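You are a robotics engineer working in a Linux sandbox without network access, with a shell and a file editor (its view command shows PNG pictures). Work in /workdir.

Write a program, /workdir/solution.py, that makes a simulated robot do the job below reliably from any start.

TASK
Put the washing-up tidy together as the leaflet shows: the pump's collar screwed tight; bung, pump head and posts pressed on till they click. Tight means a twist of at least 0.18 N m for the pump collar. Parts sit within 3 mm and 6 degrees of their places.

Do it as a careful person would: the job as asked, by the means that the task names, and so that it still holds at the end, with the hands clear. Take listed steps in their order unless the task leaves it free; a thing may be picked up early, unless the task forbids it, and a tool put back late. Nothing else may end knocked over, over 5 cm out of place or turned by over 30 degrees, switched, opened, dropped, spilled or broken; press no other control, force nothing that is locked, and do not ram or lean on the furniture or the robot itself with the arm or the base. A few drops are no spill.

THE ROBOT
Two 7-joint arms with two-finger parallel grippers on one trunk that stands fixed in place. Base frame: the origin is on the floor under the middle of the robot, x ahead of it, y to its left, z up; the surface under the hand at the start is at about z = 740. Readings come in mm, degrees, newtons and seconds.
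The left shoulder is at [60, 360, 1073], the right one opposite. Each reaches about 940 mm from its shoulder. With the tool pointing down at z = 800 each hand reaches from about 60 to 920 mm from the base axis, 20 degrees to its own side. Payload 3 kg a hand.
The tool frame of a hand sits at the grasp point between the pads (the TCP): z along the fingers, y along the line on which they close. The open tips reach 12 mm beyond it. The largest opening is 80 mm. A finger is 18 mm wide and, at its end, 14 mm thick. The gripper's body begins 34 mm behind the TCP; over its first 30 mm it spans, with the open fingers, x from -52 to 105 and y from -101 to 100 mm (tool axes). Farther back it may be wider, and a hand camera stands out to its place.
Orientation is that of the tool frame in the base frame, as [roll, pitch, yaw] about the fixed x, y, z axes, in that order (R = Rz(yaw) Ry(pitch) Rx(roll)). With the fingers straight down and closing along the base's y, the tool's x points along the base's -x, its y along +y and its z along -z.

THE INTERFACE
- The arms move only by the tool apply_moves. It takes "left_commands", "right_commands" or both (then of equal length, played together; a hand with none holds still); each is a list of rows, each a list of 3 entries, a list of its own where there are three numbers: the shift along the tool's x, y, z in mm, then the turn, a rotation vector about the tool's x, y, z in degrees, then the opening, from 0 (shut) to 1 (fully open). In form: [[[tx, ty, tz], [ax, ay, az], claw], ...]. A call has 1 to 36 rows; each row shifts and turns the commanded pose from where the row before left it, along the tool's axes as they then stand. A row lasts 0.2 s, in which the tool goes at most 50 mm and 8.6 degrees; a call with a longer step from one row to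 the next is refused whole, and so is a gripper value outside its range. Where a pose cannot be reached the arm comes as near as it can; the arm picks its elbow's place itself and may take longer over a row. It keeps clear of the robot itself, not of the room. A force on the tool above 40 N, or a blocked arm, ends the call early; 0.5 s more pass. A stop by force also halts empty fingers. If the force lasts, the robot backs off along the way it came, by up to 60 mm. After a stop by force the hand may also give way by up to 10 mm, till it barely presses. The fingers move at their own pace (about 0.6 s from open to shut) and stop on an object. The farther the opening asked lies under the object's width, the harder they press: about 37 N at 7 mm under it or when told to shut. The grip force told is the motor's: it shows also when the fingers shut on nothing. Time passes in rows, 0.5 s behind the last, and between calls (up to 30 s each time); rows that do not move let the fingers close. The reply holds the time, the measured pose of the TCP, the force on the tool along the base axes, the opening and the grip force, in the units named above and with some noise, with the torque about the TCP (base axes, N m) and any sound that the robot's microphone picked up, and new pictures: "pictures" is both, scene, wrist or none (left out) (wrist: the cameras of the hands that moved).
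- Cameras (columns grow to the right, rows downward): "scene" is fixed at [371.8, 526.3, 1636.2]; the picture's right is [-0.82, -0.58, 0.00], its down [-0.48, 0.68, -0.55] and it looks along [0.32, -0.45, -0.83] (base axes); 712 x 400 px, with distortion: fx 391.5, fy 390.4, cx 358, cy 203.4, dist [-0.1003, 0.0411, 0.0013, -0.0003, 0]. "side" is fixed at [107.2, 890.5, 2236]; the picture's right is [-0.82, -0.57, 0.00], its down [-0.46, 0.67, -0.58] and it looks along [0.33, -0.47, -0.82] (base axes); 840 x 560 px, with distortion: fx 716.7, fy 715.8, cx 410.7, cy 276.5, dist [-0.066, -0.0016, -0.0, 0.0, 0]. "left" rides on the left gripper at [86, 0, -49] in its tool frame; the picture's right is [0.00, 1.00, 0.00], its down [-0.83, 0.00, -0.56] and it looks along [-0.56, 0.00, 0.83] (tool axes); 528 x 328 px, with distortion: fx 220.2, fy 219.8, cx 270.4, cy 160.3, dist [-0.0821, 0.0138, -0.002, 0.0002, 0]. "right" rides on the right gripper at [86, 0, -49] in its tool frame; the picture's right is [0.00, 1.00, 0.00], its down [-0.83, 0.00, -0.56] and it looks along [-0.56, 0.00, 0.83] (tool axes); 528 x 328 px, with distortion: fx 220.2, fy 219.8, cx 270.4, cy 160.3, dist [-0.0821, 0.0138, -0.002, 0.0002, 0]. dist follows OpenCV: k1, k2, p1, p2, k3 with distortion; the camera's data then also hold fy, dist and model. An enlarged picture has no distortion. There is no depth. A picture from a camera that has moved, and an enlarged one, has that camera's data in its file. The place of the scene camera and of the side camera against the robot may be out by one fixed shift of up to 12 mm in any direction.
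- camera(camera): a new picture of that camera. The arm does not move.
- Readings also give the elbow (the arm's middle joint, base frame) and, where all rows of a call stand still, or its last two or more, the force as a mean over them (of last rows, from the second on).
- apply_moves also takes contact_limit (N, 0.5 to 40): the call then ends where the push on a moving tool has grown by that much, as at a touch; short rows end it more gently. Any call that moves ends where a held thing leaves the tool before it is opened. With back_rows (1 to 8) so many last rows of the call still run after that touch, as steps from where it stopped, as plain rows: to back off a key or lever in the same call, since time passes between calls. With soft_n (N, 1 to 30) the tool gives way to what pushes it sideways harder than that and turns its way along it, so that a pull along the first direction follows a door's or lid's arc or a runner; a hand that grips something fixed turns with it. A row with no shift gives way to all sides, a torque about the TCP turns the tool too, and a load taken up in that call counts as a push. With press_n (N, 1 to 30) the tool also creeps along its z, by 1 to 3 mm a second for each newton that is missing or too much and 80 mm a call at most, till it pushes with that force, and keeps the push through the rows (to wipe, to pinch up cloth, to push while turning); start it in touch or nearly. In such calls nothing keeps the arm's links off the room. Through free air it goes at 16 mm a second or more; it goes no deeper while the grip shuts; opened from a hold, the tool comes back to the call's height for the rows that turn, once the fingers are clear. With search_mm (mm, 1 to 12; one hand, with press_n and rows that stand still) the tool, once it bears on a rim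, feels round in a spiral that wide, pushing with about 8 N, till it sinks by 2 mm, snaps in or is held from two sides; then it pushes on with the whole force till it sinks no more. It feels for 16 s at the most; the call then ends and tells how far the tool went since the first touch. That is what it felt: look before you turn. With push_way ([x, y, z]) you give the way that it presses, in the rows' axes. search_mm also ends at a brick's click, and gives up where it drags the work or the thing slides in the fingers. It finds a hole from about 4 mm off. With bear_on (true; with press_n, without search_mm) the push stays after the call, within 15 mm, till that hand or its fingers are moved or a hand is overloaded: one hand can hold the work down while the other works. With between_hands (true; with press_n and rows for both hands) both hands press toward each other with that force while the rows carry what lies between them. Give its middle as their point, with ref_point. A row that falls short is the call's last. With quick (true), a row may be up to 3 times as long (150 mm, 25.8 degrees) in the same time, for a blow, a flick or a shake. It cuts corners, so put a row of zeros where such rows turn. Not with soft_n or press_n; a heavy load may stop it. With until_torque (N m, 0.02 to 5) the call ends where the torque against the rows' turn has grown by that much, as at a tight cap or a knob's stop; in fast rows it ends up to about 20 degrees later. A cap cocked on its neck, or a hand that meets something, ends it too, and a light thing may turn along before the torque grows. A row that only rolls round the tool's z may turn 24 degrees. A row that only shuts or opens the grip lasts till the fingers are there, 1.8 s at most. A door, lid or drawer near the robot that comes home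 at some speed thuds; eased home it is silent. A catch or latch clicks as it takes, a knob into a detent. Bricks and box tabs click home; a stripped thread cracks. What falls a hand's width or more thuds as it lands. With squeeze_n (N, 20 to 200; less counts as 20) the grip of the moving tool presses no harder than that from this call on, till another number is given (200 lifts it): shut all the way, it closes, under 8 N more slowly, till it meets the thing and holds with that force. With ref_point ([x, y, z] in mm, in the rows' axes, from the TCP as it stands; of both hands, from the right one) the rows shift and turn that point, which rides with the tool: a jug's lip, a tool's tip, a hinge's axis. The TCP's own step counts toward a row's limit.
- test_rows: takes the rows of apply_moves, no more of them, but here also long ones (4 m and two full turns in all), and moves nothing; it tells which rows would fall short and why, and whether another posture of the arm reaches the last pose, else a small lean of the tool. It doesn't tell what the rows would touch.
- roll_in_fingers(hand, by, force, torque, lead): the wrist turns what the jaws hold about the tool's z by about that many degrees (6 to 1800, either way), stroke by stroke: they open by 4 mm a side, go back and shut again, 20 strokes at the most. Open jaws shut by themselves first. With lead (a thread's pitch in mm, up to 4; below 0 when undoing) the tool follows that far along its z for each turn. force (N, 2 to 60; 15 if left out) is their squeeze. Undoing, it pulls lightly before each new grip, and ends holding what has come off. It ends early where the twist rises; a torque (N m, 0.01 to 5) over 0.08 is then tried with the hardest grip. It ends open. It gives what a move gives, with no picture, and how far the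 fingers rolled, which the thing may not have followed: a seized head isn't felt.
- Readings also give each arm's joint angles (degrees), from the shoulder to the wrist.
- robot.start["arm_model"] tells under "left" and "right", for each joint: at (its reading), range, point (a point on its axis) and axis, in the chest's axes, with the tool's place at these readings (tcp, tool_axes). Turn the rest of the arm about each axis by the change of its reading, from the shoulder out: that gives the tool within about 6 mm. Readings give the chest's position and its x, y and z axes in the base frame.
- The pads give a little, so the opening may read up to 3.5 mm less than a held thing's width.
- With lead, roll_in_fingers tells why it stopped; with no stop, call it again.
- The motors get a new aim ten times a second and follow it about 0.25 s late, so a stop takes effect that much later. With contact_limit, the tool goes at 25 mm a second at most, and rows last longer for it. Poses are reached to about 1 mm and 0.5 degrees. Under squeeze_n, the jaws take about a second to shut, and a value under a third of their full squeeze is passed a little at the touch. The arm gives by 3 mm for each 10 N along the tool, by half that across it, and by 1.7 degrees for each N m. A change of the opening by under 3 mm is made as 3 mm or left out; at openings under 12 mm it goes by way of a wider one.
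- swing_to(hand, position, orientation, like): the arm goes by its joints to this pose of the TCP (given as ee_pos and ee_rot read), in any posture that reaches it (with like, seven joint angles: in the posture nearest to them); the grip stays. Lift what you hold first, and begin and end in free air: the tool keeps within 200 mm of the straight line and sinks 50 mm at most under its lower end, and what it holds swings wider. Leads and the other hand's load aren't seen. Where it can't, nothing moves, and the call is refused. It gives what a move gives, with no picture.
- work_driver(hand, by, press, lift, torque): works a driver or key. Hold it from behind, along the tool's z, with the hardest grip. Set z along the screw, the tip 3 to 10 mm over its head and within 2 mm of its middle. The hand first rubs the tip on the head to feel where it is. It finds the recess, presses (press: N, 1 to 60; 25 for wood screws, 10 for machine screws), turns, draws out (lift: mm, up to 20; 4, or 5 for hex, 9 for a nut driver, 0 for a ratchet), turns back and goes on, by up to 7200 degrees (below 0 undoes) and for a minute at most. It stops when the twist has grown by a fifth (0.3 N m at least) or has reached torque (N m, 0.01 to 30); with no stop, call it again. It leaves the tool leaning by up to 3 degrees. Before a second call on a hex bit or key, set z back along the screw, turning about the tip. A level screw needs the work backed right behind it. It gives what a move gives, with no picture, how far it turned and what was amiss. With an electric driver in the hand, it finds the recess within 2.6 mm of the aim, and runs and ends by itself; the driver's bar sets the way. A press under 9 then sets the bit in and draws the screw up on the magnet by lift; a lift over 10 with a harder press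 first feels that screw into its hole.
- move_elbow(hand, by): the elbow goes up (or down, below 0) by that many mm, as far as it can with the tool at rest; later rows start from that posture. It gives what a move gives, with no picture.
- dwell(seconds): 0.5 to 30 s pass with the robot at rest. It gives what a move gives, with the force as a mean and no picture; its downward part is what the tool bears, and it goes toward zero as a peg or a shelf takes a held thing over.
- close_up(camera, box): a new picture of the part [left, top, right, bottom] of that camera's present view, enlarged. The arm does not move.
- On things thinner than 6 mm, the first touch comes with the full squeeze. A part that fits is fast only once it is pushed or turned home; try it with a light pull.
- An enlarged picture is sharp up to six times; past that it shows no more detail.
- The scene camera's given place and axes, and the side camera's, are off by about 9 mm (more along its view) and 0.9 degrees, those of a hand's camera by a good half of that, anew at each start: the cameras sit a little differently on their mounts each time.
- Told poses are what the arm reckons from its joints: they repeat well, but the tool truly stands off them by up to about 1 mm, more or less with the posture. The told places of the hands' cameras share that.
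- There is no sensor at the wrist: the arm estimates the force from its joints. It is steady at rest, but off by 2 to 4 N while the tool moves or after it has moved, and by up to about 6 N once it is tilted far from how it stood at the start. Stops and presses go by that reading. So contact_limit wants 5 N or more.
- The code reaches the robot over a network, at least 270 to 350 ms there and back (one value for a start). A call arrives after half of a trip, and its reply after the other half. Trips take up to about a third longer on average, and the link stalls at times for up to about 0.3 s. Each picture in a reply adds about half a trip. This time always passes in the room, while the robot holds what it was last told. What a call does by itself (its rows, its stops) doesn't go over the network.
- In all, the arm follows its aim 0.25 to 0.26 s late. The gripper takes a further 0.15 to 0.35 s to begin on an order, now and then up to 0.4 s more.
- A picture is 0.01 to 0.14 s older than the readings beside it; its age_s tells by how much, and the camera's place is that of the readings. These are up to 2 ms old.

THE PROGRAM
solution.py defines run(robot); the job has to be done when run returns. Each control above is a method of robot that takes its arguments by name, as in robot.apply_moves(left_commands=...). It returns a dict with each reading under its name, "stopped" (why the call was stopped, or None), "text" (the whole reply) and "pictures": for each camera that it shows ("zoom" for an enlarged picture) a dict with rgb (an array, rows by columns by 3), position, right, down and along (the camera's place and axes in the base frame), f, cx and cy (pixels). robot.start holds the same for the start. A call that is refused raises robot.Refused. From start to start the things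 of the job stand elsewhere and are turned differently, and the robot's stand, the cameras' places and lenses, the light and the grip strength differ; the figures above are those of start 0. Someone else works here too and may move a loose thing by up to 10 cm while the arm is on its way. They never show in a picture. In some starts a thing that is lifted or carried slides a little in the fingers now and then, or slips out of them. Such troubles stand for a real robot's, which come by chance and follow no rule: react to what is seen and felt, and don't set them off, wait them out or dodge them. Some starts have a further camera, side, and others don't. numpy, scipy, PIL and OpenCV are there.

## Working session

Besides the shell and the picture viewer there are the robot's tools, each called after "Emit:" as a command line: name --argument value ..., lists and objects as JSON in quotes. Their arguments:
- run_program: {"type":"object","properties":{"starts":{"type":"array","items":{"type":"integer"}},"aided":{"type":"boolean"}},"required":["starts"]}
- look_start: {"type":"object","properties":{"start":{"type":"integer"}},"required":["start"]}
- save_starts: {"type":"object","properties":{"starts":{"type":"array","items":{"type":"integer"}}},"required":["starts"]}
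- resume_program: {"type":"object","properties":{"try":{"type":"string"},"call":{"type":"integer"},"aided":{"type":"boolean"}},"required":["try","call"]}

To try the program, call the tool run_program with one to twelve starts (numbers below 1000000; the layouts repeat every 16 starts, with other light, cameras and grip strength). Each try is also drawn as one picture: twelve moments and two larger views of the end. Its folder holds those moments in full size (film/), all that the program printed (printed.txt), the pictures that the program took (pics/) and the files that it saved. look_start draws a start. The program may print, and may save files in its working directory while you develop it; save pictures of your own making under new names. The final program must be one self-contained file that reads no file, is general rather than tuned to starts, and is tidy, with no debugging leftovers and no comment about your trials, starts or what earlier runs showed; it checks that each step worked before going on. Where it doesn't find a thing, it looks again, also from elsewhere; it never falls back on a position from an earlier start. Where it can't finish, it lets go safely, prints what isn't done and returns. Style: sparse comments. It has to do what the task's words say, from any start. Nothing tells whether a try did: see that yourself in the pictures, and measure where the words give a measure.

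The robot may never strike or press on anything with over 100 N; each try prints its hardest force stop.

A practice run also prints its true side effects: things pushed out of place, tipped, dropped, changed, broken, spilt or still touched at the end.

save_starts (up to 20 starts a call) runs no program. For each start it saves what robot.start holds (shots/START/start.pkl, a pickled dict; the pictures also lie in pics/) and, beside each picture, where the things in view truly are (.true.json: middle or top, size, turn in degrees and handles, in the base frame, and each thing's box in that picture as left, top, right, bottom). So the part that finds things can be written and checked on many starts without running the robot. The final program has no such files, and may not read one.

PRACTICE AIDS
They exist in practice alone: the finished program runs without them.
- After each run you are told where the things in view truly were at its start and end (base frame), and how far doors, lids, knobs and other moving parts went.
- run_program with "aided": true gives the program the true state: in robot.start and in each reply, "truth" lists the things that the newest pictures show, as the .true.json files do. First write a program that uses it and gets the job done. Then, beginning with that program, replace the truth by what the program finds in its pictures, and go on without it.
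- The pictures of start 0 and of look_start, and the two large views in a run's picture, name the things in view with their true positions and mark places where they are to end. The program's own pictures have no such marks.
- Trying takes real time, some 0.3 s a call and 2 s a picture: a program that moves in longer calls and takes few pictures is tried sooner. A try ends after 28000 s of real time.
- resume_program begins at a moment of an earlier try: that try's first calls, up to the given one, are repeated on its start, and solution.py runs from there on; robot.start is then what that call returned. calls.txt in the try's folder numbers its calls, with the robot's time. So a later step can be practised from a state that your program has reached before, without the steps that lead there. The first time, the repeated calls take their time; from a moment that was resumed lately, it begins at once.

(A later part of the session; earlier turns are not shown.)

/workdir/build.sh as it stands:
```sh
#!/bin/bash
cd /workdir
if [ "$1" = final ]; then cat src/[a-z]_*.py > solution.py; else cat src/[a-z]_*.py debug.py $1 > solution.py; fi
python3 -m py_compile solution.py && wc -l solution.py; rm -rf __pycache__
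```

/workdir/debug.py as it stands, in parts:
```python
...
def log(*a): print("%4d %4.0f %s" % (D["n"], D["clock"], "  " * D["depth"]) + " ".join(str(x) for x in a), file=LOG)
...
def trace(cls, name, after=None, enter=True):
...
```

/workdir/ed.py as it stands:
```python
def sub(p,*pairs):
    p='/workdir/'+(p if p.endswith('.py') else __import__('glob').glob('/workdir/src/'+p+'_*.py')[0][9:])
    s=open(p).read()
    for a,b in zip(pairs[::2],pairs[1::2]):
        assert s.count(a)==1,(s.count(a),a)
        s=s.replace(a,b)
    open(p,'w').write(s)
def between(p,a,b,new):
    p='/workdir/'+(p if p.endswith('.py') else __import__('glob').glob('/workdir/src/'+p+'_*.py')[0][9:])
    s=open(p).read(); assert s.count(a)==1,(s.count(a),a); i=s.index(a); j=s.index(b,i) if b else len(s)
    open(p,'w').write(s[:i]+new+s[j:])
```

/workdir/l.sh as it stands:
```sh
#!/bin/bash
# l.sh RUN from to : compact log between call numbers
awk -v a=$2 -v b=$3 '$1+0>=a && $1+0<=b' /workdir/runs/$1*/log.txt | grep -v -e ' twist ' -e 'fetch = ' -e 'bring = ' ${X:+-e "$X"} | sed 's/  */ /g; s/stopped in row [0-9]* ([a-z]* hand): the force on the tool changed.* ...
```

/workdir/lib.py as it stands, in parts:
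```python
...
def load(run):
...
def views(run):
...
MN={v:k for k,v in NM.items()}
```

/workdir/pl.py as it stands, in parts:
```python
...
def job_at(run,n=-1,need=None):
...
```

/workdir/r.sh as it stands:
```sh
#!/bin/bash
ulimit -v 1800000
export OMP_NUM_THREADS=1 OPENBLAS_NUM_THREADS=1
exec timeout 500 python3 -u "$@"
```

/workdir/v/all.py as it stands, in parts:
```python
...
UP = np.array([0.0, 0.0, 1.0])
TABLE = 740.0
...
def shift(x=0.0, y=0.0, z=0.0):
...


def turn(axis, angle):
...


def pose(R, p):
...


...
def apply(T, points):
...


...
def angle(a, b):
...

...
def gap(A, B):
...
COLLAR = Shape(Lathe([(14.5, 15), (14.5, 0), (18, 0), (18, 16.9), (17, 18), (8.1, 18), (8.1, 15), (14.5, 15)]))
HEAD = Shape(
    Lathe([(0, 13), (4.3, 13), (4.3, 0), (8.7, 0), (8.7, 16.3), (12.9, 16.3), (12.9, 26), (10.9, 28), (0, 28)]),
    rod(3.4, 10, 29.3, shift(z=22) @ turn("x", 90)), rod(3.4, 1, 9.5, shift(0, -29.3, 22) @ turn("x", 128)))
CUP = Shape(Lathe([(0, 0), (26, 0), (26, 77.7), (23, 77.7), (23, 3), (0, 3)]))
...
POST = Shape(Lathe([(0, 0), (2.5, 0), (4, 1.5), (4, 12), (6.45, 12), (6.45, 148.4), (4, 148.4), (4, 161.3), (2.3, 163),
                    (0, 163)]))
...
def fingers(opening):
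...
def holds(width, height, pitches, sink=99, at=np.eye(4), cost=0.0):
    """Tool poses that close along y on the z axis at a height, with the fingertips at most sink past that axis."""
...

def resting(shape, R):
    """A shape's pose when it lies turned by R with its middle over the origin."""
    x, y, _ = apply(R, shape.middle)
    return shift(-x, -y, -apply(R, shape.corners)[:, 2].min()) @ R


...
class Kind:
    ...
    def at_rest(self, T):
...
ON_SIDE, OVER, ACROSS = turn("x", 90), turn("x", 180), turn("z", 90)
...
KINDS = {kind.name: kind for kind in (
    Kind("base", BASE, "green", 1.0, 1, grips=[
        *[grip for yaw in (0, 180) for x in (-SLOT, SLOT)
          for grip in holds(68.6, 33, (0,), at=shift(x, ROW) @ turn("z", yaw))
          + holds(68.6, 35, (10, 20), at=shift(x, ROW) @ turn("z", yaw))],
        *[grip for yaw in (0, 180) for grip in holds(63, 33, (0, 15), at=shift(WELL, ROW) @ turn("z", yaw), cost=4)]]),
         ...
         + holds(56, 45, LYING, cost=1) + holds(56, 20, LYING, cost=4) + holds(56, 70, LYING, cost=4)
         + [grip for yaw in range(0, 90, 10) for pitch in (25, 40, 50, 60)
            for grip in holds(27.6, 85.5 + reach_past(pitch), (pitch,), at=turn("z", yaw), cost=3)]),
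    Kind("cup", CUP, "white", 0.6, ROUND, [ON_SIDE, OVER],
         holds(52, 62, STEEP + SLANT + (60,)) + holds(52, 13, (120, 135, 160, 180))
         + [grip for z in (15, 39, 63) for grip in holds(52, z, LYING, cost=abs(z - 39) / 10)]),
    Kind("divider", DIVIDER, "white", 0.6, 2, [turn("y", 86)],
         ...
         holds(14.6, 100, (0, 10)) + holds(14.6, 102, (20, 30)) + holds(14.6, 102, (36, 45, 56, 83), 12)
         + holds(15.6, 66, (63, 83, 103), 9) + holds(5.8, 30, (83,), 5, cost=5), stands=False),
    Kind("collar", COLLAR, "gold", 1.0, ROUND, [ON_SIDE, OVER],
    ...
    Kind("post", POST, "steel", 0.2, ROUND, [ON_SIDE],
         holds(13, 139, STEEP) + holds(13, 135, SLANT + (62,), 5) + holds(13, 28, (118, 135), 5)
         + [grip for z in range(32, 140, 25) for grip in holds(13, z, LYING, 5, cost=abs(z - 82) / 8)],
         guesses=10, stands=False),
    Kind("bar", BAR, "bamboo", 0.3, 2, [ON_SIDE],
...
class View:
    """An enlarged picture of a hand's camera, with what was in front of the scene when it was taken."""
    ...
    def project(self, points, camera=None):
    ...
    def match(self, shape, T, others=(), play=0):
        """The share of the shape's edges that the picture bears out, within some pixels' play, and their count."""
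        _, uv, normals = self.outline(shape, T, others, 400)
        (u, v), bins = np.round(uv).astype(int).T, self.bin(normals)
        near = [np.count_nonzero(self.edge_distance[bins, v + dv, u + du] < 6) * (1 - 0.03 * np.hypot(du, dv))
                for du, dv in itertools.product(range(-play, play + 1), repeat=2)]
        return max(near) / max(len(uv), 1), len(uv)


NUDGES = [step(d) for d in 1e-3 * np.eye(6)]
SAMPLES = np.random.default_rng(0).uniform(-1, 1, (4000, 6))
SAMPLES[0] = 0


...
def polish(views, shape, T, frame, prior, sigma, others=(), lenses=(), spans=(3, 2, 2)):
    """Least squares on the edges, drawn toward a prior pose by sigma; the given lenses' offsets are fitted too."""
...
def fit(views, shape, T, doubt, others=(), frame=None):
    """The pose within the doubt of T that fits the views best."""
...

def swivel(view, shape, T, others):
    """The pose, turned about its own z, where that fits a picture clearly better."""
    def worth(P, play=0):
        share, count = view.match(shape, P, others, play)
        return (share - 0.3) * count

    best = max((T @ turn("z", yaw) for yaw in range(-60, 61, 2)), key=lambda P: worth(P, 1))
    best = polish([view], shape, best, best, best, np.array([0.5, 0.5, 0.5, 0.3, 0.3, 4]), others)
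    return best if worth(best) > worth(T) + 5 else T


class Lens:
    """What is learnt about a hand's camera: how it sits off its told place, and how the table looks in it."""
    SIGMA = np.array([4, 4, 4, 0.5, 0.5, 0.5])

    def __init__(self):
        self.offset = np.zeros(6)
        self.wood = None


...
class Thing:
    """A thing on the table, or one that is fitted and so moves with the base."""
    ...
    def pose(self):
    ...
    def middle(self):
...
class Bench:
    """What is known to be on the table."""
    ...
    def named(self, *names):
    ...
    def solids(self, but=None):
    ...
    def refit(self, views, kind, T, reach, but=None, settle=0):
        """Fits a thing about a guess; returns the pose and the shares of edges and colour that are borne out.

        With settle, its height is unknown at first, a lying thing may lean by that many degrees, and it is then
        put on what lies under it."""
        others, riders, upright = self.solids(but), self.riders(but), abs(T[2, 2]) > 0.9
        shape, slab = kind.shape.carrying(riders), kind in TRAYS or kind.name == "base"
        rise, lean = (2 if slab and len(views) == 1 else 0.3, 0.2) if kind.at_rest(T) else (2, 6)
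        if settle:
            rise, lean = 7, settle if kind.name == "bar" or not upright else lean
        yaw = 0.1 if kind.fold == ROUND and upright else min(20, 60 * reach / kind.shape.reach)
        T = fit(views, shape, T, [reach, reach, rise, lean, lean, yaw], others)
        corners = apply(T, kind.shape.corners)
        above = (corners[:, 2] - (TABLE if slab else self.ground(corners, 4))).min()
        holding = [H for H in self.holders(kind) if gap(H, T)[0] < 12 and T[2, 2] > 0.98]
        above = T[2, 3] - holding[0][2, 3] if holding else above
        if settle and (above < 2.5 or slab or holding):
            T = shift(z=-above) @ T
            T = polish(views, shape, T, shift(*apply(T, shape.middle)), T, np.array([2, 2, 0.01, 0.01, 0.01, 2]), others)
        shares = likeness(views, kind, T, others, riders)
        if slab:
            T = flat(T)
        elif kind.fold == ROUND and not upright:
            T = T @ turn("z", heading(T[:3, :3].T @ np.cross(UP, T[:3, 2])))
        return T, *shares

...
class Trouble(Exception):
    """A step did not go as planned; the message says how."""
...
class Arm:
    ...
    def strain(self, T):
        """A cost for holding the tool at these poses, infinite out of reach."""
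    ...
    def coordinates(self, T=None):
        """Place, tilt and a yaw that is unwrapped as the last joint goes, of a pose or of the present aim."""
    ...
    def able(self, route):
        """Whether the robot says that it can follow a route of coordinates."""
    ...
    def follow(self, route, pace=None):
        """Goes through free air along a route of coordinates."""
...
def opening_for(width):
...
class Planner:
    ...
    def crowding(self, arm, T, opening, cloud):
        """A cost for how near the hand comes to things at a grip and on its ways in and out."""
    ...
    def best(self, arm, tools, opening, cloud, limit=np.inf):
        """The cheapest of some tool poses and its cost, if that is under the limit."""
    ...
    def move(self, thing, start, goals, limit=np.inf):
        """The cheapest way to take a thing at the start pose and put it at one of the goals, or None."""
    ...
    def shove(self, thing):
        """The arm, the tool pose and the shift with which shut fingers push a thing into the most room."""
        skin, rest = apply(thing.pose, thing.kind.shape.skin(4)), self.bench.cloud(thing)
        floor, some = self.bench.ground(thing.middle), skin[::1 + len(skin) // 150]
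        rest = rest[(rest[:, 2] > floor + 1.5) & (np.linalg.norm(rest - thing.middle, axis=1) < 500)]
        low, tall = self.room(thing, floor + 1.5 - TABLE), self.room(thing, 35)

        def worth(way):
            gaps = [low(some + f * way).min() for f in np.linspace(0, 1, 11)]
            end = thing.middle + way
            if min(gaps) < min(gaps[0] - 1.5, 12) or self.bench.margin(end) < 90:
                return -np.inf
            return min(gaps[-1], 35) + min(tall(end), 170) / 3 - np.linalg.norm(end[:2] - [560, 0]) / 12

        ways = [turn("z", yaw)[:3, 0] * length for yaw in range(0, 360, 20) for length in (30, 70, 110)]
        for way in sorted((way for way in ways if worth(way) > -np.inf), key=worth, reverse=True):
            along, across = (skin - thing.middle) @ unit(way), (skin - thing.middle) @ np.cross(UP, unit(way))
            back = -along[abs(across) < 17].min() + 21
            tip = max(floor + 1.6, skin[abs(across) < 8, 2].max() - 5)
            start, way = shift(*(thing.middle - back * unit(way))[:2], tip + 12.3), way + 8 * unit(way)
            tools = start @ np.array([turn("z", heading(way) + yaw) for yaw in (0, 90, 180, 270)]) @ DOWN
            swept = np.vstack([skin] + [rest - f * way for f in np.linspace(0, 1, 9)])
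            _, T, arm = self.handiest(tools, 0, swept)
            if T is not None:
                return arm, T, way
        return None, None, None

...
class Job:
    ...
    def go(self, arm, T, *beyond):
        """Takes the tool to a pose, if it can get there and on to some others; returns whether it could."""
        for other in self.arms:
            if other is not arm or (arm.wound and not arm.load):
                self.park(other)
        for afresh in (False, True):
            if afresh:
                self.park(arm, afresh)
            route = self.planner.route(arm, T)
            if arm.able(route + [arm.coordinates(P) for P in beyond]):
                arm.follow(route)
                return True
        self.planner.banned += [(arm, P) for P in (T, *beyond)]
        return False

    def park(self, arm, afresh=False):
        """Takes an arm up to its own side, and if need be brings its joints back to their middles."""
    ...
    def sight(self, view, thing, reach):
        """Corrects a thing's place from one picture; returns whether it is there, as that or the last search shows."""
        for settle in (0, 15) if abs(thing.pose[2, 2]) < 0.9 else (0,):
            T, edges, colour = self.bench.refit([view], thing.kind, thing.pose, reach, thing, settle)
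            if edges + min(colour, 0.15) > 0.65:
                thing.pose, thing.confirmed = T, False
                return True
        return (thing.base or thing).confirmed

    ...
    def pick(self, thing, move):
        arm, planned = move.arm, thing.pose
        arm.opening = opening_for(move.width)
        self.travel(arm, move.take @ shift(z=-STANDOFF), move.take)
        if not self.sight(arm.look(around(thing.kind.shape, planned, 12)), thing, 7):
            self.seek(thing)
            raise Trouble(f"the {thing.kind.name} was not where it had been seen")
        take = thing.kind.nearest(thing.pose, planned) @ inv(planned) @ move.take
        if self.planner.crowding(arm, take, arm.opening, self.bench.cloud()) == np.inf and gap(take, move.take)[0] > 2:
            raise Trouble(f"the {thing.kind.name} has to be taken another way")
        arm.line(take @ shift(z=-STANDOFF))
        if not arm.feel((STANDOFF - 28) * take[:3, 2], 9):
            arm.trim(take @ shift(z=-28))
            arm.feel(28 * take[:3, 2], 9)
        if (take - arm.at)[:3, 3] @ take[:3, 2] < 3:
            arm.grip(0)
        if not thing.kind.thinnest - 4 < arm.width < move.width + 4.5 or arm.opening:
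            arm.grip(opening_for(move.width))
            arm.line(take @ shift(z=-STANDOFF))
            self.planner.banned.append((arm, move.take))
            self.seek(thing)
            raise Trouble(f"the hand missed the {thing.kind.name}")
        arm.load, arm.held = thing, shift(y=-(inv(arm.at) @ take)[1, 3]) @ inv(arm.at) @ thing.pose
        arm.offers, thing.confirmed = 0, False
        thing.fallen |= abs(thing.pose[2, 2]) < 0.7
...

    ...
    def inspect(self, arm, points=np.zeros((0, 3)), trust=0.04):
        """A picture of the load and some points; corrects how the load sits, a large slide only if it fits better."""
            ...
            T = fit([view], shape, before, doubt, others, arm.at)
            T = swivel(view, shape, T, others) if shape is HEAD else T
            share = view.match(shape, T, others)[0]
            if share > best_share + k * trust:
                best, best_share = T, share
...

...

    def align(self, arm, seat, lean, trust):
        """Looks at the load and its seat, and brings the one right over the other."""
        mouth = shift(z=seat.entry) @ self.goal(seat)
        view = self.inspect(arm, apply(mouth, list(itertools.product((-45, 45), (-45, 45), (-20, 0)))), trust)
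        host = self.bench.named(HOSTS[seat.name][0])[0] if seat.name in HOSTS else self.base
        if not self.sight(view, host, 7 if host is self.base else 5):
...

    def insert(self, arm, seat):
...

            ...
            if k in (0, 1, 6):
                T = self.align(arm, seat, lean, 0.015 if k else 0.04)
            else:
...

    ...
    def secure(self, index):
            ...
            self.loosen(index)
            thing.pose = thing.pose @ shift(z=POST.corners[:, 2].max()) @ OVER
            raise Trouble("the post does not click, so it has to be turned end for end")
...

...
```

View /workdir/v/a.png

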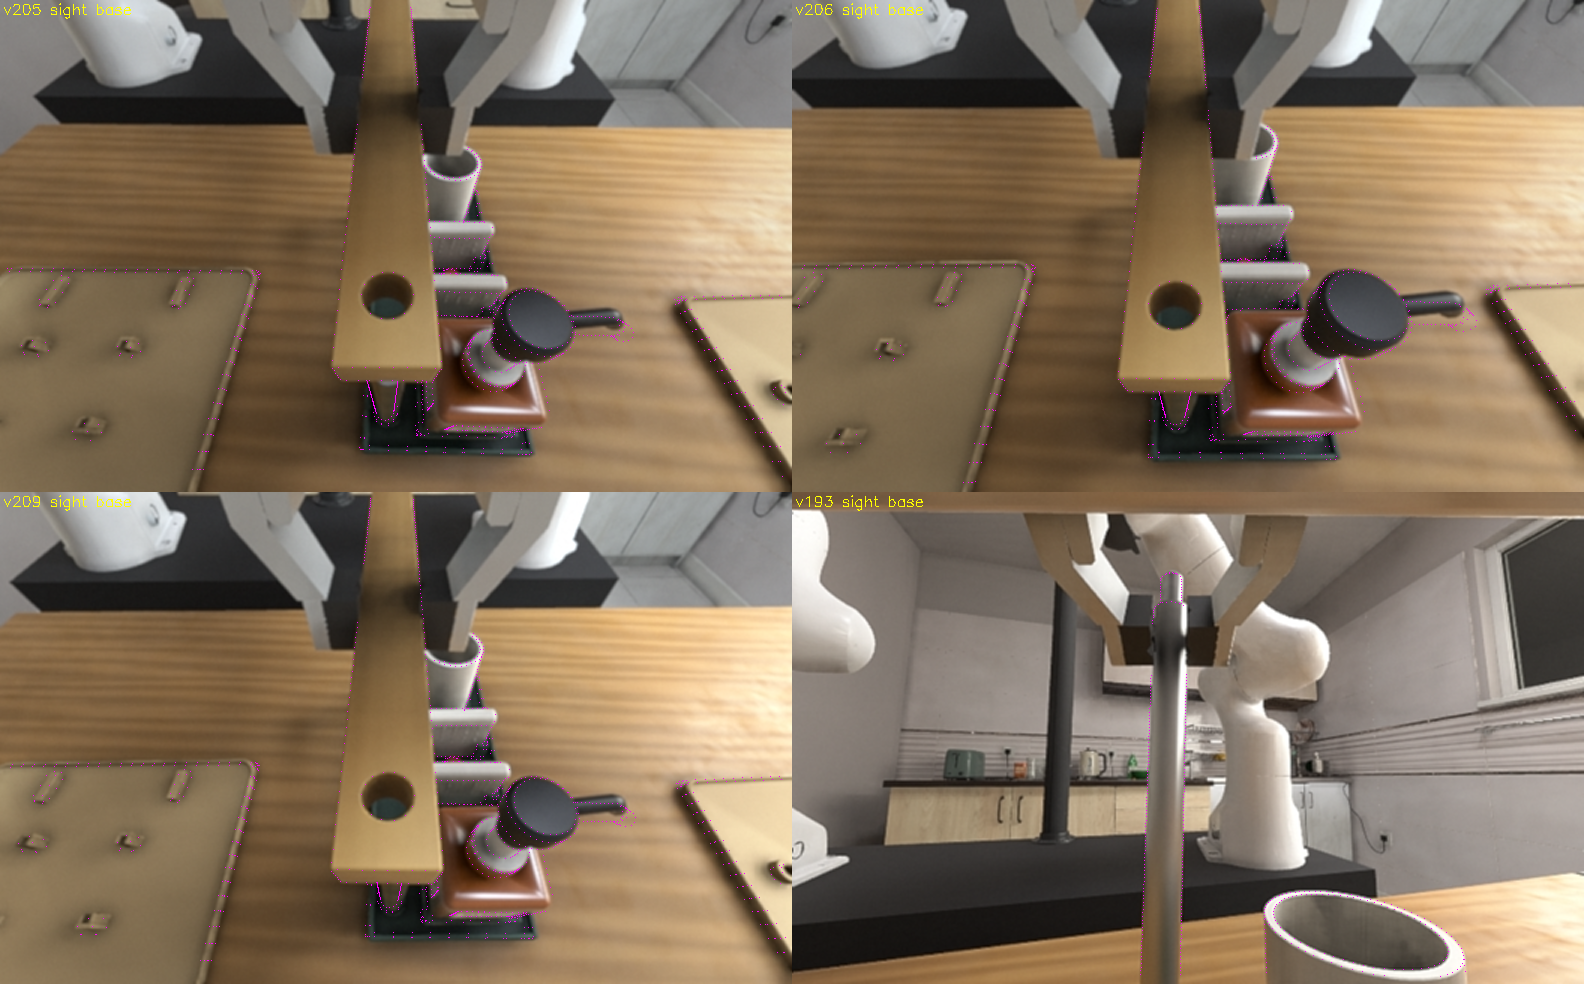

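```bash
cd /workdir && ./l.sh 038_start26 371 420 190| head -30; ./r.sh topmap.py 2>&1 | tail -2; head -30 topmap.py
```

```text
371 666 TROUBLE the left arm fell short of its aim
371 666 seek tube<827.3 465.2 751.1 t88.2 y77.2>
377 674 search = (1.05 <827.3 464.5 753.6 t90.0 y77.3>) tube 
377 674 fit_part 2
377 674 fetch tube
377 674 fitting = (None True) 
380 683 refit tube 0.82/0.73 moved [ 1. -2.3 0. -1.7 -0.2 -0. ]
380 683 sight = True tube<827.5 465.5 751.2 t88.3 y77.1> truth-est [ 0. -1.1 0. ] tilt 88 dyaw -5.1 
386 691 ~ apply 8 [841.1 490.4 771.8] F [0.6, -0.4, 1.4] T 0.28 w 0.0 
387 693 ~ apply 9 [852.3 479.7 772. ] F [0.4, 0.6, 0.3] T 0.09 w 0.0 
388 696 TROUBLE the left arm fell short of its aim
388 696 seek tube<827.5 465.5 751.2 t88.3 y77.1>
394 704 search = (1.06 <826.4 464.6 752.5 t89.3 y77.2>) tube 
394 704 fit_part 2
394 704 fetch tube
394 704 fitting = (None True) 
397 713 refit tube 0.85/0.75 moved [ 0.1 -2. 1.1 -1.3 0.2 0. ]
397 713 sight = True tube<827.5 464.4 750.5 t88.0 y77.4> truth-est [-0. -0.3 0.4] tilt 88 dyaw -5.4 
403 721 ~ apply 8 [841.3 488.5 773.9] F [-0.3, 0.7, 0.6] T 0.2 w 0.0 
404 723 ~ apply 9 [853.7 476.2 774.2] F [0.2, -0.1, 0.1] T 0.06 w 0.0 
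405 725 TROUBLE the left arm fell short of its aim
405 725 seek tube<827.5 464.4 750.5 t88.0 y77.4>
411 734 search = (1.05 <826.7 464.5 753.3 t89.8 y77.3>) tube 
411 734 fit_part 2
411 734 fetch tube
411 734 fitting = (None True) 
414 742 refit tube 0.83/0.73 moved [ 0.9 -2. 0.9 -1.6 -0.2 -0. ]
414 742 sight = True tube<827.7 465.2 751.2 t88.2 y77.1> truth-est [-0.2 -0.8 -0.1] tilt 88 dyaw -5.1 
420 750 ~ apply 8 [841. 489.6 773.3] F [0.0, -0.5, 1.4] T 0.25 w 0.0 
           ~~~~~~~~~~~~~~~^^^^^^^^^^^^^^^^^^^^^^^^^^^^^^^^^^^^^^^
ValueError: need at least one array to concatenate
from pl import *
def topmap(job,centre,span=500,px=560,extra=()):
    im=np.full((px,px,3),235,np.uint8); s=px/span
    def uv(p): return np.int32(np.c_[px/2-(p[:,1]-centre[1])*s,px/2-(p[:,0]-centre[0])*s])
    hs=[(apply(T,h),t) for t in job.bench.things for T in [t.pose] for h in t.kind.shape.hulls]
    for h,t in sorted(hs,key=lambda a:a[0][:,2].max()):
        z=h[:,2].max()-TABLE; c=cv2.applyColorMap(np.uint8([[min(255,z*1.6)]]),cv2.COLORMAP_JET)[0,0].tolist()
        cv2.fillConvexPoly(im,cv2.convexHull(uv(h)),c); cv2.polylines(im,[cv2.convexHull(uv(h))],True,(255,255,255),1)
    for sh,T in extra:
        for h in sh.hulls: cv2.polylines(im,[cv2.convexHull(uv(apply(T,h)))],True,(0,0,0),1)
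    return im
if __name__=='__main__':
    ims=[]
    for run in sys.argv[1:]:
        job=job_at(run,need='bung'); b=job.bench.named('bung')[0]
        T=min([b.pose@t@g for g,w,c in b.kind.grips for t in b.kind.twins],key=lambda T:T[2,2])
        ims.append(topmap(job,b.middle,extra=[(PALM,T),(fingers(28),T)]))
    sheet(ims,2)
```

```bash
cd /workdir && for d in runs/0*/; do if [ -f $d/log.txt ] && ! grep -q DROPPED $d/log.txt; then echo -n "$(basename $d)[$(tail -1 $d/log.txt | awk '{print $1}')]: "; grep -e 'slipped' $d/log.txt | awk '{printf "%s@%s ", $5, $1}'; grep 'sight = False' $d/log.txt | grep -v -e 'base<' | sed 's/.*False //; s/<.*truth-est//; s/tilt.*//' | tr -s ' ' | tr '\n' ' ' | cut -c1-150; echo; fi; done | grep -v '^$' | head -70; python3 - <<'EOF'
import json,glob,math
for s in range(16):
    f=glob.glob(f'/workdir/shots/{s}/**/*.true.json',recursive=True)
    t={}
    for g in f:
        j=json.load(open(g)); j=j if isinstance(j,list) else j.get('things',j)
        for o in j: t[o['name']]=o.get('centre') or o.get('middle')
    print(s,*['%s %.0f'%(k.split()[-1],min(math.hypot(v[0]-60,v[1]-y) for y in(360,-360))) for k,v in t.items() if k.split()[-1] in('flask','tube','post','holder','collar','head','bung','bar')])
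EOF
```

```text
013_start24[265]: bung [-1.8 -1.1 -0.2]  
014_start24[475]: flask [-0.3 0.4 -2.4]  
015_start16[414]: 
015_start17[175]: 
015_start18[175]: 
015_start19[127]: 
015_start20[295]: 
015_start24[539]: 
016_start16[600]: base@75 bung [-0.6 -0.2 -0.6]  bung [-12.6 -6.5 -8.3]  
016_start17[573]: 
016_start18[552]: 
016_start19[609]: 
022_start16[289]: 
022_start20[575]: 
022_start21[1027]: bar [ 1. 1.6 -0. ]  
022_start22[437]: tube@214 tube [ 1.1 -1.3 0.1]  tube [ 0.7 -0.6 -0.8]  
022_start23[517]: 
022_start25[515]: 
033_start28[419]: bung [ 0. -9. -3.2]  bung [ 1.6 -9.2 -3.3]  
033_start29[482]: 
034_start28[527]: 
034_start30[565]: bung [26.5 65.3 0.4]  bung [-0.1 1.6 -0.6]  head [74. 4.3 -6. ]  head [ 0.9 -1. -0.8]  tube [-0.9 0.1 0. ]  
034_start31[556]: bung@134 
034_start48[539]: bar@483 bar@501 
034_start53[469]: 
034_start54[488]: 
0 flask 800 tube 767 holder 779 bar 737 collar 687 head 654 bung 713 post 760
1 flask 899 tube 710 holder 729 bar 493 collar 624 head 585 bung 634 post 751
2 flask 610 tube 671 holder 702 bar 522 collar 640 head 565 bung 576 post 673
3 flask 906 tube 768 holder 778 bar 516 collar 668 head 743 bung 703 post 795
4 flask 859 tube 667 holder 702 bar 599 collar 586 head 548 bung 650 post 679
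5 flask 823 tube 730 holder 565 bar 550 collar 679 head 645 bung 625 post 742
6 flask 861 tube 747 holder 694 bar 539 collar 682 head 619 bung 674 post 729
7 flask 765 tube 661 holder 445 bar 520 collar 573 head 538 bung 563 post 704
8 flask 807 tube 662 holder 662 bar 420 collar 556 head 599 bung 562 post 677
9 flask 830 tube 656 holder 532 bar 495 collar 652 head 579 bung 609 post 660
10 flask 876 tube 766 holder 532 bar 625 collar 744 head 647 bung 742 post 810
11 flask 841 tube 766 holder 690 bar 579 collar 664 head 643 bung 746 post 772
12 flask 470 tube 725 holder 815 bar 559 collar 665 head 598 bung 668 post 712
13 flask 832 tube 781 holder 861 bar 640 collar 661 head 648 bung 713 post 806
14 flask 500 tube 675 holder 625 bar 476 collar 553 head 615 bung 587 post 683
15 flask 693 tube 668 holder 689 bar 479 collar 632 head 558 bung 569 post 637
```

```bash
cd /workdir && cat > far.py <<'EOF'
from pl import *
job=job_at('034_start53',need='bung'); P=job.planner
job.bench.things=[t for t in job.bench.things if t.kind.name=='base']; job.base.pose=shift(500,-200,TABLE)
for name in sys.argv[1:] or ['flask','tube','post','cup','bar','divider','collar','head','bung']:
    kind=KINDS[name]; print(name,len(kind.grips))
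    for r,rest in enumerate(kind.rests):
        if r==0 and name not in('bar','flask','cup','head','collar'): continue
        rows=[]
        for dist in (800,840,880,920):
            s=''
            for yaw in range(0,360,15):
                T=shift(60+dist,360,TABLE)@turn('z',yaw)@rest; thing=Thing(kind,T); job.bench.things.append(thing)
                cloud=job.bench.cloud(); c=np.inf
                for g,w,cost in kind.grips: c=min(c,cost+P.best(job.arms[0],T@kind.twins@g,opening_for(w),cloud,c-cost)[0])
                job.bench.things.pop(); s+='.' if c==np.inf else str(min(9,int(c/5)))
            rows.append(s)
        print('  rest',r,*rows)
EOF
./r.sh far.py
```

```text
flask 105
  rest 0 000000000000000000000000 111111111111111111111111 112221112221112221112221 4.....4.....4.....4.....
  rest 1 132222222223111011111001 .............21111111112 ..............211111112. ...............4322223..
tube 23
  rest 1 .10000000001.10000000001 ....21112.....200000002. ...............3111112.. ..................33....
post 45
  rest 1 .10000000001.10000000001 ..100000001...100000001. ...2100012.....2100012.. .....2222........2222...
cup 37
  rest 0 000000000000000000000000 111111111111111111111111 222222222222222222222222 ........................
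  rest 1 000111111110000111111110 222111111122222211111222 ...4222223.....4322223.. ........................
  rest 2 000000000000000000000000 111111111111111111111111 222222222222222222222222 ........................
bar 126
  rest 0 000012.10000000012.10000 00012...210000012...2100 1113.....2111113.....211 224........2224........2
  rest 1 ........................ ........................ ........................ ........................
divider 52
  rest 1 111111111000000011111111 ...3322221111111222223.. ......54.4222223..54.... ........................
collar 33
  rest 0 000000000000000000000000 111111111111111111111111 222222222222222222222222 ........................
  rest 1 000000000000000000000000 111111111111111111111111 322...322.45322...322.45 ........................
  rest 2 000000000000000000000000 111111111111111111111111 222222222222222222222222 ........................
head 178
  rest 0 100000000000100000000000 311000000011321111111112 ...22212222............. ........................
  rest 1 .12222322222.22211111222 122233.43333222122.32222 3344.....54433333...3344 ........................
  rest 2 111111111000000111111112 ..1222222211112322222225 .223..43..........43..4. ........................
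  rest 3 000011111111121111111100 111222222224..2222222221 ......43.43.333...43.... ........................
bung 109
  rest 1 000000000000000000000000 111111111111111111111111 323333323333323333322333 ........................
  rest 2 111111111111111111111111 111111111111111111111111 333333333333333333333333 ........................
```

```bash
cd /workdir && cat > e1.py <<'EOF'
from ed import *
sub('b', '''def resting(shape, R):''', '''def askew(width, height, pitches, sink, skew):
    """Holds that close at a slant to the z axis, for a thing that lies too far away to be taken squarely."""
    wide = (width + 18.6 * np.sin(np.radians(skew))) / np.cos(np.radians(skew))
    return [grip for s in (1, -1) for grip in holds(wide, 0, pitches, sink, shift(z=height) @ turn("x", s * skew), 10)]


def resting(shape, R):''',
'''         + [grip for yaw in range(0, 90, 10) for pitch in (25, 40, 50, 60)''', '''         + holds(56, 14, (130, 145), 3, cost=5) + askew(56, 24, (132,), 0, 24) + askew(56, 59, (48,), 0, 24)
         + [grip for yaw in range(0, 90, 10) for pitch in (25, 40, 50, 60)''',
'''holds(52, 13, (120, 135, 160, 180))''', '''holds(52, 13, (120, 135, 160, 180))
         + askew(52, 22, (132,), 3, 26) + askew(52, 56, (48,), 3, 26)''',
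'''holds(5.8, 30, (83,), 5, cost=5), stands=False)''', '''holds(5.8, 30, (83,), 5, cost=5) + holds(15.6, 66, (125,), 6, cost=5)
         + askew(15.6, 68, (45, 125), 5, 42), stands=False)''',
'''holds(13, 28, (118, 135), 5)
''', '''holds(13, 28, (118, 135), 5)
         + askew(13, 125, (50,), 4.5, 42) + askew(13, 38, (130,), 4.5, 42)
''')
EOF
./r.sh e1.py && ./r.sh far.py flask tube post cup
```

```text
flask 117
  rest 0 000000000000000000000000 111111111111111111111111 112221112221112221112221 4.....4.....4.....4.....
  rest 1 132222222112111011111001 .53224321124.21111111112 ..643432235...211111112. ......43.......4322223..
tube 33
  rest 1 210000000001210000000001 34.421112333432000000023 .6.55.54.5.5...311111244 ..................33....
post 53
  rest 1 210000000001210000000001 431000000013431000000013 ...210001234...210001234 ....42222.......42222...
cup 45
  rest 0 000000000000000000000000 111111111111111111111111 222222222222222222222222 ........................
  rest 1 000111111110000111111110 222111111122222211111222 .55422222345.55432222345 ........................
  rest 2 000000000000000000000000 111111111111111111111111 222222222222222222222222 ........................
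```

```bash
cd /workdir && cat > e1.py <<'EOF'
from ed import *
between('c', 'def swivel(', 'class Lens:', '''def swivel(view, shape, T, others):
    """The pose, turned about its own z where that fits a picture clearly better."""
    best = max((T @ turn("z", yaw) for yaw in range(-60, 61, 2)), key=lambda P: view.backing(shape, P, others, 1))
    best = polish([view], shape, best, best, best, np.array([0.5, 0.5, 0.5, 0.3, 0.3, 4]), others)
    return best if view.backing(shape, best, others) > view.backing(shape, T, others) + 5 else T


def upended(shape, T):
    return T @ shift(z=shape.corners[:, 2].max()) @ turn("x", 180)


''')
sub('c', '''        return max(near) / max(len(uv), 1), len(uv)
''', '''        return max(near) / max(len(uv), 1), len(uv)

    def backing(self, shape, T, others, play=0):
        """Edge points that are borne out less those that are not, to compare poses that show unequal outlines."""
        share, count = self.match(shape, T, others, play)
        return (share - 0.4) * count
''')
sub('d', '''            rise, lean = 7, settle if kind.name == "bar" or not upright else lean
''', '''            rise, lean = 7, lean if slab or (upright and kind.name != "bar" and len(views) > 1) else settle
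''', '''        T = fit(views, shape, T, [reach, reach, rise, lean, lean, yaw], others)
''', '''        starts = [T]
        if kind.name in ("cup", "collar") and len(views) == 1 and but and but.base is None:
            starts.append(upended(shape, T))
        T, *rivals = (fit(views, shape, start, [reach, reach, rise, lean, lean, yaw], others) for start in starts)
        for rival in rivals:
            T = rival if views[0].backing(shape, rival, others) > views[0].backing(shape, T, others) + 12 else T
''')
sub('g', '''        for settle in (0, 15) if abs(thing.pose[2, 2]) < 0.9 else (0,):''', '''        for settle in (0, 14, 26) if thing.base is None and thing is not self.base else (0,):''',
'''        if self.planner.crowding(arm, take, arm.opening, self.bench.cloud()) == np.inf and gap(take, move.take)[0] > 2:
''', '''        distance, degrees = gap(take, move.take)
        if degrees > 10 or (distance > 2 and self.planner.crowding(arm, take, arm.opening, self.bench.cloud()) == np.inf):
''', '''thing.pose @ shift(z=POST.corners[:, 2].max()) @ OVER''', '''upended(POST, thing.pose)''',
'''        for afresh in (False, True):
            if afresh:
                self.park(arm, afresh)
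            route = self.planner.route(arm, T)
            if arm.able(route + [arm.coordinates(P) for P in beyond]):
                arm.follow(route)
                return True
        self.planner.banned += [(arm, P) for P in (T, *beyond)]
        return False
''', '''        arrived = False
        try:
            for afresh in (False, True):
                if afresh:
                    self.park(arm, afresh)
                route = self.planner.route(arm, T)
                if arm.able(route + [arm.coordinates(P) for P in beyond]):
                    arm.follow(route)
                    arrived = True
                    break
        finally:
            if not (arrived or arm.dropped):
                self.planner.banned += [(arm, P) for P in (T, *beyond)]
        return arrived
''', '''    def align(self, arm, seat, lean, trust):''', '''    def align(self, arm, seat, lean, again):''',
'''        view = self.inspect(arm, apply(mouth, list(itertools.product((-45, 45), (-45, 45), (-20, 0)))), trust)
''', '''        near = apply(mouth, list(itertools.product((-45, 45), (-45, 45), (-20, 0))))
        view = self.inspect(arm, near, 0.015 if again else 0.04)
        if again and view.match(arm.load.kind.shape, arm.load.pose, self.bench.solids(arm.load))[0] < 0.3:
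            arm.offers = 3
            raise Trouble(f"the {seat.name} does not sit in the fingers as it should")
''', '''self.align(arm, seat, lean, 0.015 if k else 0.04)''', '''self.align(arm, seat, lean, k > 0)''')
sub('f', '''            if T is not None:
                return arm, T, way''', '''            if T is not None and arm.strain(shift(*way) @ T) < np.inf:
                return arm, T, way''')
EOF
./r.sh e1.py; cat > t2.py <<'EOF'
from lib import *
import re
for d in sorted(glob.glob('runs/0[23]*/log.txt')):
    run=d.split('/')[1]
    if not os.path.exists(f'runs/{run}/views.pkl'): continue
    f=open(f'runs/{run}/views.pkl','rb'); n=0; out=[]
    while True:
        try: v=pickle.load(f)
        except Exception: break
        n+=1
        if not os.path.exists(f'runs/{run}/v{n:03d}.png') or v['load']: continue
        pic=dict(v['pic'],rgb=cv2.imdecode(v['jpg'],1)); lens=Lens(); lens.offset=v['offset']; lens.wood=v['wood']
        view=View(pic,lens,[(fingers(round(v['width'])),v['at'])])
        b=Bench(); b.things=[Thing(KINDS[k],T) for k,T in v['things']]; b.sides=1
        for th in b.named('cup','collar'):
            tr=[t for t in v['truth'] if t['name']==MN[th.kind.name]]
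            uv=view.project(th.middle)
            if not tr or np.abs(uv-view.size/2).max()>40 or np.linalg.norm(tr[0]['centre']-th.middle)>9 or th.middle[2]>790: continue
            if len(out)>9: continue
            sh=th.kind.shape; others=b.solids(th); res=[]
            for P in (th.pose,upended(sh,th.pose)):
                lean=.2 if th.kind.at_rest(P) else 6
                P=fit([view],sh,P,[7,7,.3,lean,lean,.1 if abs(P[2,2])>.9 else 20],others); res.append(view.backing(sh,P,others))
            out.append('v%d %s %d/%d: %.0f %.0f'%(n,th.kind.name[:3],tr[0]['tilt'],angle(th.pose[:3,2],UP),*res))
    if out: print(run[:3],run[9:],' | '.join(out))
EOF
./r.sh t2.py
```

```text
022 16 v58 col 0/0: 114 11
022 20 v61 col 0/0: 107 0 | v69 cup 0/0: 143 102 | v71 cup 0/0: 151 114 | v80 cup 0/0: 156 113
022 21 v61 col 0/0: 111 -7 | v91 cup 0/0: 152 114
022 23 v58 col 0/0: 108 -7 | v74 cup 0/0: 149 109
022 25 v58 col 0/0: 114 -9 | v74 cup 0/0: 149 111
025 26 v92 col 0/0: 97 -21 | v95 col 0/0: 103 -11 | v152 cup 0/0: 74 65 | v155 cup 90/91: 127 98
025 27 v153 col 0/0: 90 -4 | v155 col 0/0: 101 3 | v156 col 0/0: 108 13 | v159 col 0/0: 108 3 | v198 cup 0/0: 155 116 | v200 cup 0/0: 156 118 | v226 cup 0/0: 153 116 | v229 cup 90/89: 58 95 | v231 cup 180/0: 71 106 | v232 cup 180/0: 84 110
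033 29 v58 col 0/0: 112 3 | v72 cup 0/0: 145 108
034 28 v59 col 0/0: 114 10 | v74 cup 0/0: 147 108
034 30 v64 col 0/0: 116 -8 | v90 cup 0/0: 134 97
034 31 v61 col 0/0: 108 -8 | v81 cup 0/0: 150 114
034 48 v59 col 0/0: 117 7 | v73 cup 0/0: 144 107
034 53 v55 col 0/0: 104 0 | v69 cup 0/0: 146 107
034 54 v58 col 0/0: 120 3 | v72 cup 0/0: 148 112
038 20 v76 col 0/0: 97 -6 | v79 col 158/179: 13 30 | v82 col 158/0: -7 -16 | v99 col 180/0: 51 78 | v100 col 180/0: 48 68 | v117 col 180/0: 46 62 | v118 col 180/0: 50 74 | v135 col 180/0: -21 2 | v159 cup 0/0: 142 109 | v165 cup 0/0: 148 108
038 26 v67 col 0/0: 99 -13 | v69 col 0/0: 98 -17 | v126 col 0/0: 90 -11 | v129 col 180/179: 97 36 | v132 col 90/104: -2 -13 | v134 col 90/90: 58 42 | v135 col 90/90: 78 28 | v383 cup 0/0: 150 112 | v386 cup 0/179: 106 140 | v388 cup 90/89: 107 140
038 27 v73 col 0/0: 102 -8 | v76 col 180/179: 43 29 | v78 col 180/179: 76 44 | v79 col 180/179: 80 11 | v81 col 90/105: 13 14 | v82 col 90/105: -16 -28 | v87 col 180/179: 90 16 | v92 col 90/86: 53 16 | v121 cup 0/0: 146 113 | v124 cup 0/179: 111 146
```

```bash
cd /workdir && grep -h 'height = .*cup<' runs/038*/log.txt runs/025*/log.txt | sed 's/  */ /g' | cut -c1-140; cat > e1.py <<'EOF'
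from ed import *
sub('c', '''    return best if view.backing(shape, best, others) > view.backing(shape, T, others) + 5 else T
''', '''    return view.likelier(shape, T, best, others, 5)
''', '''        return (share - 0.4) * count
''', '''        return (share - 0.4) * count

    def likelier(self, shape, T, rival, others, margin=12):
        return rival if self.backing(shape, rival, others) > self.backing(shape, T, others) + margin else T
''')
between('d', '''        starts = [T]
''', '''        corners = apply(T, kind.shape.corners)''', '''        start, doubt = T, [reach, reach, rise, lean, lean, yaw]
        T = fit(views, shape, start, doubt, others)
        if shape in (CUP, COLLAR) and len(views) == 1 and but and but.base is None:
            T = views[0].likelier(shape, T, fit(views, shape, upended(shape, start), doubt, others), others)
''')
sub('g', '''            T = swivel(view, shape, T, others) if shape is HEAD else T
            if view.match(shape, T, others)[0] > 0.45:''', '''            T = swivel(view, shape, T, others) if shape is HEAD else T
            T = view.likelier(shape, T, upended(shape, T), others) if shape is CUP else T
            if view.match(shape, T, others)[0] > 0.45:''')
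EOF
./r.sh e1.py; grep -n -A6 'def carrying' src/a_geom.py
cat > skew.py <<'EOF'

_inspect = Job.inspect
def inspect(self, arm, *a):
    view = _inspect(self, arm, *a)
    if arm.load.kind.name == "head" and not self.turns and arm.load.pose[2, 2] > 0.98 and len(a):
        arm.held = arm.held @ turn("z", 9); arm.load.pose = arm.at @ arm.held
    return view
Job.inspect = inspect
trace(Job, "straighten")
EOF
sed -i '/^def assemble/,$d' drop.py; cat drop.py skew.py > dx.py; ./build.sh dx.py
```

```text
1727 2816 height = 0.43 cup<441.8 171.2 753.4 t0.2 y-89.2> m 0.98 truth-est [ 0.3 -0.3 -0.3] tilt 0 dyaw -3.8 
1244 2184 height = 0.02 cup<501.9 175.1 753.0 t0.1 y-30.4> m 0.77 truth-est [-0.9 -0.2 0.1] tilt 180 dyaw 2.4 
 773 1570 height = -0.36 cup<479.9 14.4 752.6 t0.1 y-135.4> m 0.85 truth-est [ 0.1 -1.4 0.5] tilt 180 dyaw 4.4 
 761 1492 height = -0.08 cup<485.9 181.6 752.9 t0.0 y-17.1> m 0.78 truth-est [ 0. -0.6 0.2] tilt 180 dyaw -5.9 
1157 2271 height = -3.33 cup<321.1 -258.3 749.7 t0.1 y84.4> m 0.65 truth-est [-0.1 0.3 0.5] tilt 179 dyaw 0.6 
244:    def carrying(self, riders):
245-        """One shape made of this one and of others at poses in its frame."""
246-        solids = list(self.solids)
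247-        for shape, T in riders:
248-            for solid in shape.solids:
249-                solids.append(copy.copy(solid))
250-                solids[-1].frame = T @ solid.frame
2247 solution.py
```

Emit:
run_program --starts '[20,27,23]' --aided true

```text
start 20: the program ran to its end; ended at 2166 s after 1018 calls; force stops 1, the hardest at 40 N; side effects: none; picture: runs/039_start20/film.png
truly, at the start (base frame, mm): tidy base middle [605.0, 200.0, 758.0], turned 52.0 degrees; square soap flask middle [891.0, 578.0, 788.0], turned 57.0 degrees; pump tube middle [721.0, 454.0, 809.0], turned -88.0 degrees; sponge divider middle [615.0, -104.0, 777.0], turned -90.0 degrees; sponge divider middle [616.0, -184.0, 777.0], turned -90.0 degrees; brush holder middle [705.0, -84.0, 784.0], turned -90.0 degrees; bamboo bar middle [560.0, -30.0, 755.0], turned -154.0 degrees; pump collar middle [612.0, 560.0, 754.0], turned -88.0 degrees; pump head middle [591.0, 494.0, 759.0], turned -88.0 degrees; drain bung middle [696.0, 495.0, 754.0], turned -1.0 degrees; rail post middle [726.0, -173.0, 827.0], turned -90.0 degrees; rail post middle [726.0, -228.0, 827.0], turned -90.0 degrees; rail insert middle [631.0, -144.0, 749.0], turned -90.0 degrees; red tape gun middle [454.0, 1019.0, 769.0], turned 10.0 degrees
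truly, at the end (base frame, mm): tidy base middle [532.0, 157.0, 758.0], turned -179.0 degrees; square soap flask middle [620.0, 170.0, 801.0], turned -88.0 degrees; pump tube middle [620.0, 170.0, 827.0], turned -70.0 degrees; sponge divider middle [508.0, 169.0, 785.0], turned -179.0 degrees; sponge divider middle [558.0, 169.0, 785.0], turned 1.0 degrees; brush holder middle [444.0, 169.0, 792.0], turned -6.0 degrees; bamboo bar middle [542.0, 63.0, 746.0], turned -172.0 degrees; pump collar middle [620.0, 170.0, 847.0], turned -141.0 degrees; pump head middle [620.0, 183.0, 887.0], turned -180.0 degrees; drain bung middle [532.0, 169.0, 767.0], turned -118.0 degrees; rail post middle [638.0, 116.0, 836.0], turned -51.0 degrees; rail post middle [428.0, 114.0, 836.0], turned -58.0 degrees; pump insert middle [644.0, 501.0, 785.0], turned -88.0 degrees
Trying again: the bung slipped out of the fingers
Trying again: the flask slipped out of the fingers
Trying again: the tube slipped out of the fingers
Trying again: the flask is not where it was
Trying again: the collar slipped out of the fingers
Trying again: the head slipped out of the fingers
Trying again: the spout was turned aside
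Trying again: the divider slipped out of the fingers
Trying again: the divider slipped out of the fingers
Trying again: the cup slipped out of the fingers
Trying again: the cup has to be taken another way
Trying again: the post slipped out of the fingers
Trying again: the post slipped out of the fingers
Trying again: the post slipped out of the fingers
Trying again: the base is not where it was
Trying again: the base is not where it was
Trying again: the hand missed the bar
Trying again: the bar slipped out of the fingers
Trying again: the bar lies where neither hand can take it
Trying again: the bar lies where neither hand can take it
Trying again: the bar lies where neither hand can take it
Trying again: the bar lies where neither hand can take it
Trying again: the bar lies where neither hand can take it
Trying again: the bar lies where neither hand can take it
Trying again: the bar lies where neither hand can take it
Trying again: the bar lies where neither hand can take it
Trying again: the bar lies where neither hand can take it
Trying again: the bar lies where neither hand can take it
Not done: bar.

start 27: the program ran to its end; ended at 1824 s after 926 calls; force stops 0; side effects: none; picture: runs/039_start27/film.png
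truly, at the start (base frame, mm): tidy base middle [685.0, 154.0, 758.0], turned 147.0 degrees; square soap flask middle [887.0, 205.0, 788.0], turned -151.0 degrees; pump tube middle [825.0, 400.0, 809.0], turned -90.0 degrees; sponge divider middle [694.0, -162.0, 777.0], turned -79.0 degrees; sponge divider middle [709.0, -241.0, 777.0], turned -79.0 degrees; brush holder middle [676.0, -50.0, 779.0], turned 161.0 degrees; bamboo bar middle [621.0, -217.0, 758.0], turned -79.0 degrees; pump collar middle [707.0, 509.0, 754.0], turned -113.0 degrees; pump head middle [697.0, 445.0, 759.0], turned -90.0 degrees; drain bung middle [801.0, 446.0, 754.0], turned -90.0 degrees; rail post middle [815.0, -210.0, 827.0], turned -79.0 degrees; rail post middle [826.0, -264.0, 827.0], turned -79.0 degrees; rail insert middle [716.0, -199.0, 749.0], turned -79.0 degrees; pump insert middle [750.0, 450.0, 785.0], turned -90.0 degrees
truly, at the end (base frame, mm): tidy base middle [489.0, 101.0, 758.0], turned -90.0 degrees; square soap flask middle [476.0, 189.0, 801.0], turned -89.0 degrees; pump tube middle [477.0, 189.0, 827.0], turned 164.0 degrees; sponge divider middle [593.0, -5.0, 744.0], turned -84.0 degrees; sponge divider middle [477.0, 127.0, 785.0], turned 90.0 degrees; brush holder middle [675.0, 150.0, 779.0], turned 102.0 degrees; bamboo bar middle [480.0, -330.0, 746.0], turned -180.0 degrees; pump collar middle [476.0, 189.0, 847.0], turned -111.0 degrees; pump head middle [464.0, 189.0, 887.0], turned -89.0 degrees; drain bung middle [477.0, 101.0, 767.0], turned -150.0 degrees; rail post middle [815.0, -210.0, 827.0], turned -79.0 degrees; rail post middle [826.0, -264.0, 827.0], turned -79.0 degrees
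Trying again: the hand missed the base
Trying again: the bung slipped out of the fingers
Trying again: the flask slipped out of the fingers
Trying again: the tube slipped out of the fingers
Trying again: the collar slipped out of the fingers
Trying again: the collar has to be taken another way
Trying again: the collar has to be taken another way
Trying again: the head slipped out of the fingers
Trying again: the hand missed the head
Trying again: the tube is not where it was
Trying again: the spout was turned aside
Trying again: the divider slipped out of the fingers
Trying again: the cup was not where it had been seen
Trying again: the cup has to be taken another way
Not done: divider, cup, post, post, bar.

start 23: the program ran to its end; ended at 1951 s after 977 calls; force stops 0; side effects: none; picture: runs/039_start23/film.png
truly, at the start (base frame, mm): tidy base middle [656.0, 96.0, 758.0], turned 14.0 degrees; square soap flask middle [816.0, 243.0, 788.0], turned 38.0 degrees; pump tube middle [721.0, 354.0, 809.0], turned -93.0 degrees; sponge divider middle [658.0, -241.0, 777.0], turned -92.0 degrees; sponge divider middle [655.0, -321.0, 777.0], turned -92.0 degrees; brush holder middle [368.0, -39.0, 779.0], turned -122.0 degrees; bamboo bar middle [575.0, -279.0, 758.0], turned -92.0 degrees; pump collar middle [622.0, 469.0, 754.0], turned -93.0 degrees; pump head middle [596.0, 406.0, 759.0], turned -93.0 degrees; drain bung middle [623.0, 361.0, 754.0], turned 111.0 degrees; rail post middle [766.0, -314.0, 827.0], turned -92.0 degrees; rail post middle [764.0, -369.0, 827.0], turned -92.0 degrees; rail insert middle [671.0, -281.0, 749.0], turned -92.0 degrees; tidy leaflet middle [915.0, -125.0, 873.0], turned -90.0 degrees;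 pump insert middle [649.0, 408.0, 785.0], turned -93.0 degrees
truly, at the end (base frame, mm): tidy base middle [527.0, 80.0, 758.0], turned 120.0 degrees; square soap flask middle [581.0, 10.0, 801.0], turned 31.0 degrees; pump tube middle [582.0, 11.0, 827.0], turned -60.0 degrees; sponge divider middle [524.0, 108.0, 785.0], turned 121.0 degrees; sponge divider middle [550.0, 65.0, 785.0], turned -60.0 degrees; brush holder middle [492.0, 162.0, 792.0], turned -132.0 degrees; bamboo bar middle [490.0, 59.0, 908.0], turned -60.0 degrees; pump collar middle [581.0, 10.0, 847.0], turned -125.0 degrees; pump head middle [593.0, 17.0, 887.0], turned 120.0 degrees; drain bung middle [537.0, 86.0, 767.0], turned 30.0 degrees; rail post middle [543.0, -32.0, 836.0], turned -115.0 degrees; rail post middle [437.0, 150.0, 836.0], turned 76.0 degrees; pump insert middle [649.0, 407.0, 785.0], turned -93.0 degrees
Trying again: the bung slipped out of the fingers
Trying again: the bung slipped out of the fingers
Trying again: the flask slipped out of the fingers
Trying again: the tube slipped out of the fingers
Trying again: the flask is not where it was
Trying again: the collar slipped out of the fingers
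Trying again: the collar was not where it had been seen
Trying again: the head slipped out of the fingers
Trying again: the spout was turned aside
Trying again: the divider slipped out of the fingers
Trying again: the divider slipped out of the fingers
Trying again: the cup slipped out of the fingers
Trying again: the post slipped out of the fingers
Trying again: the post slipped out of the fingers
Trying again: the post does not click, so it has to be turned end for end
Trying again: the bar slipped out of the fingers
The tidy is assembled.
```

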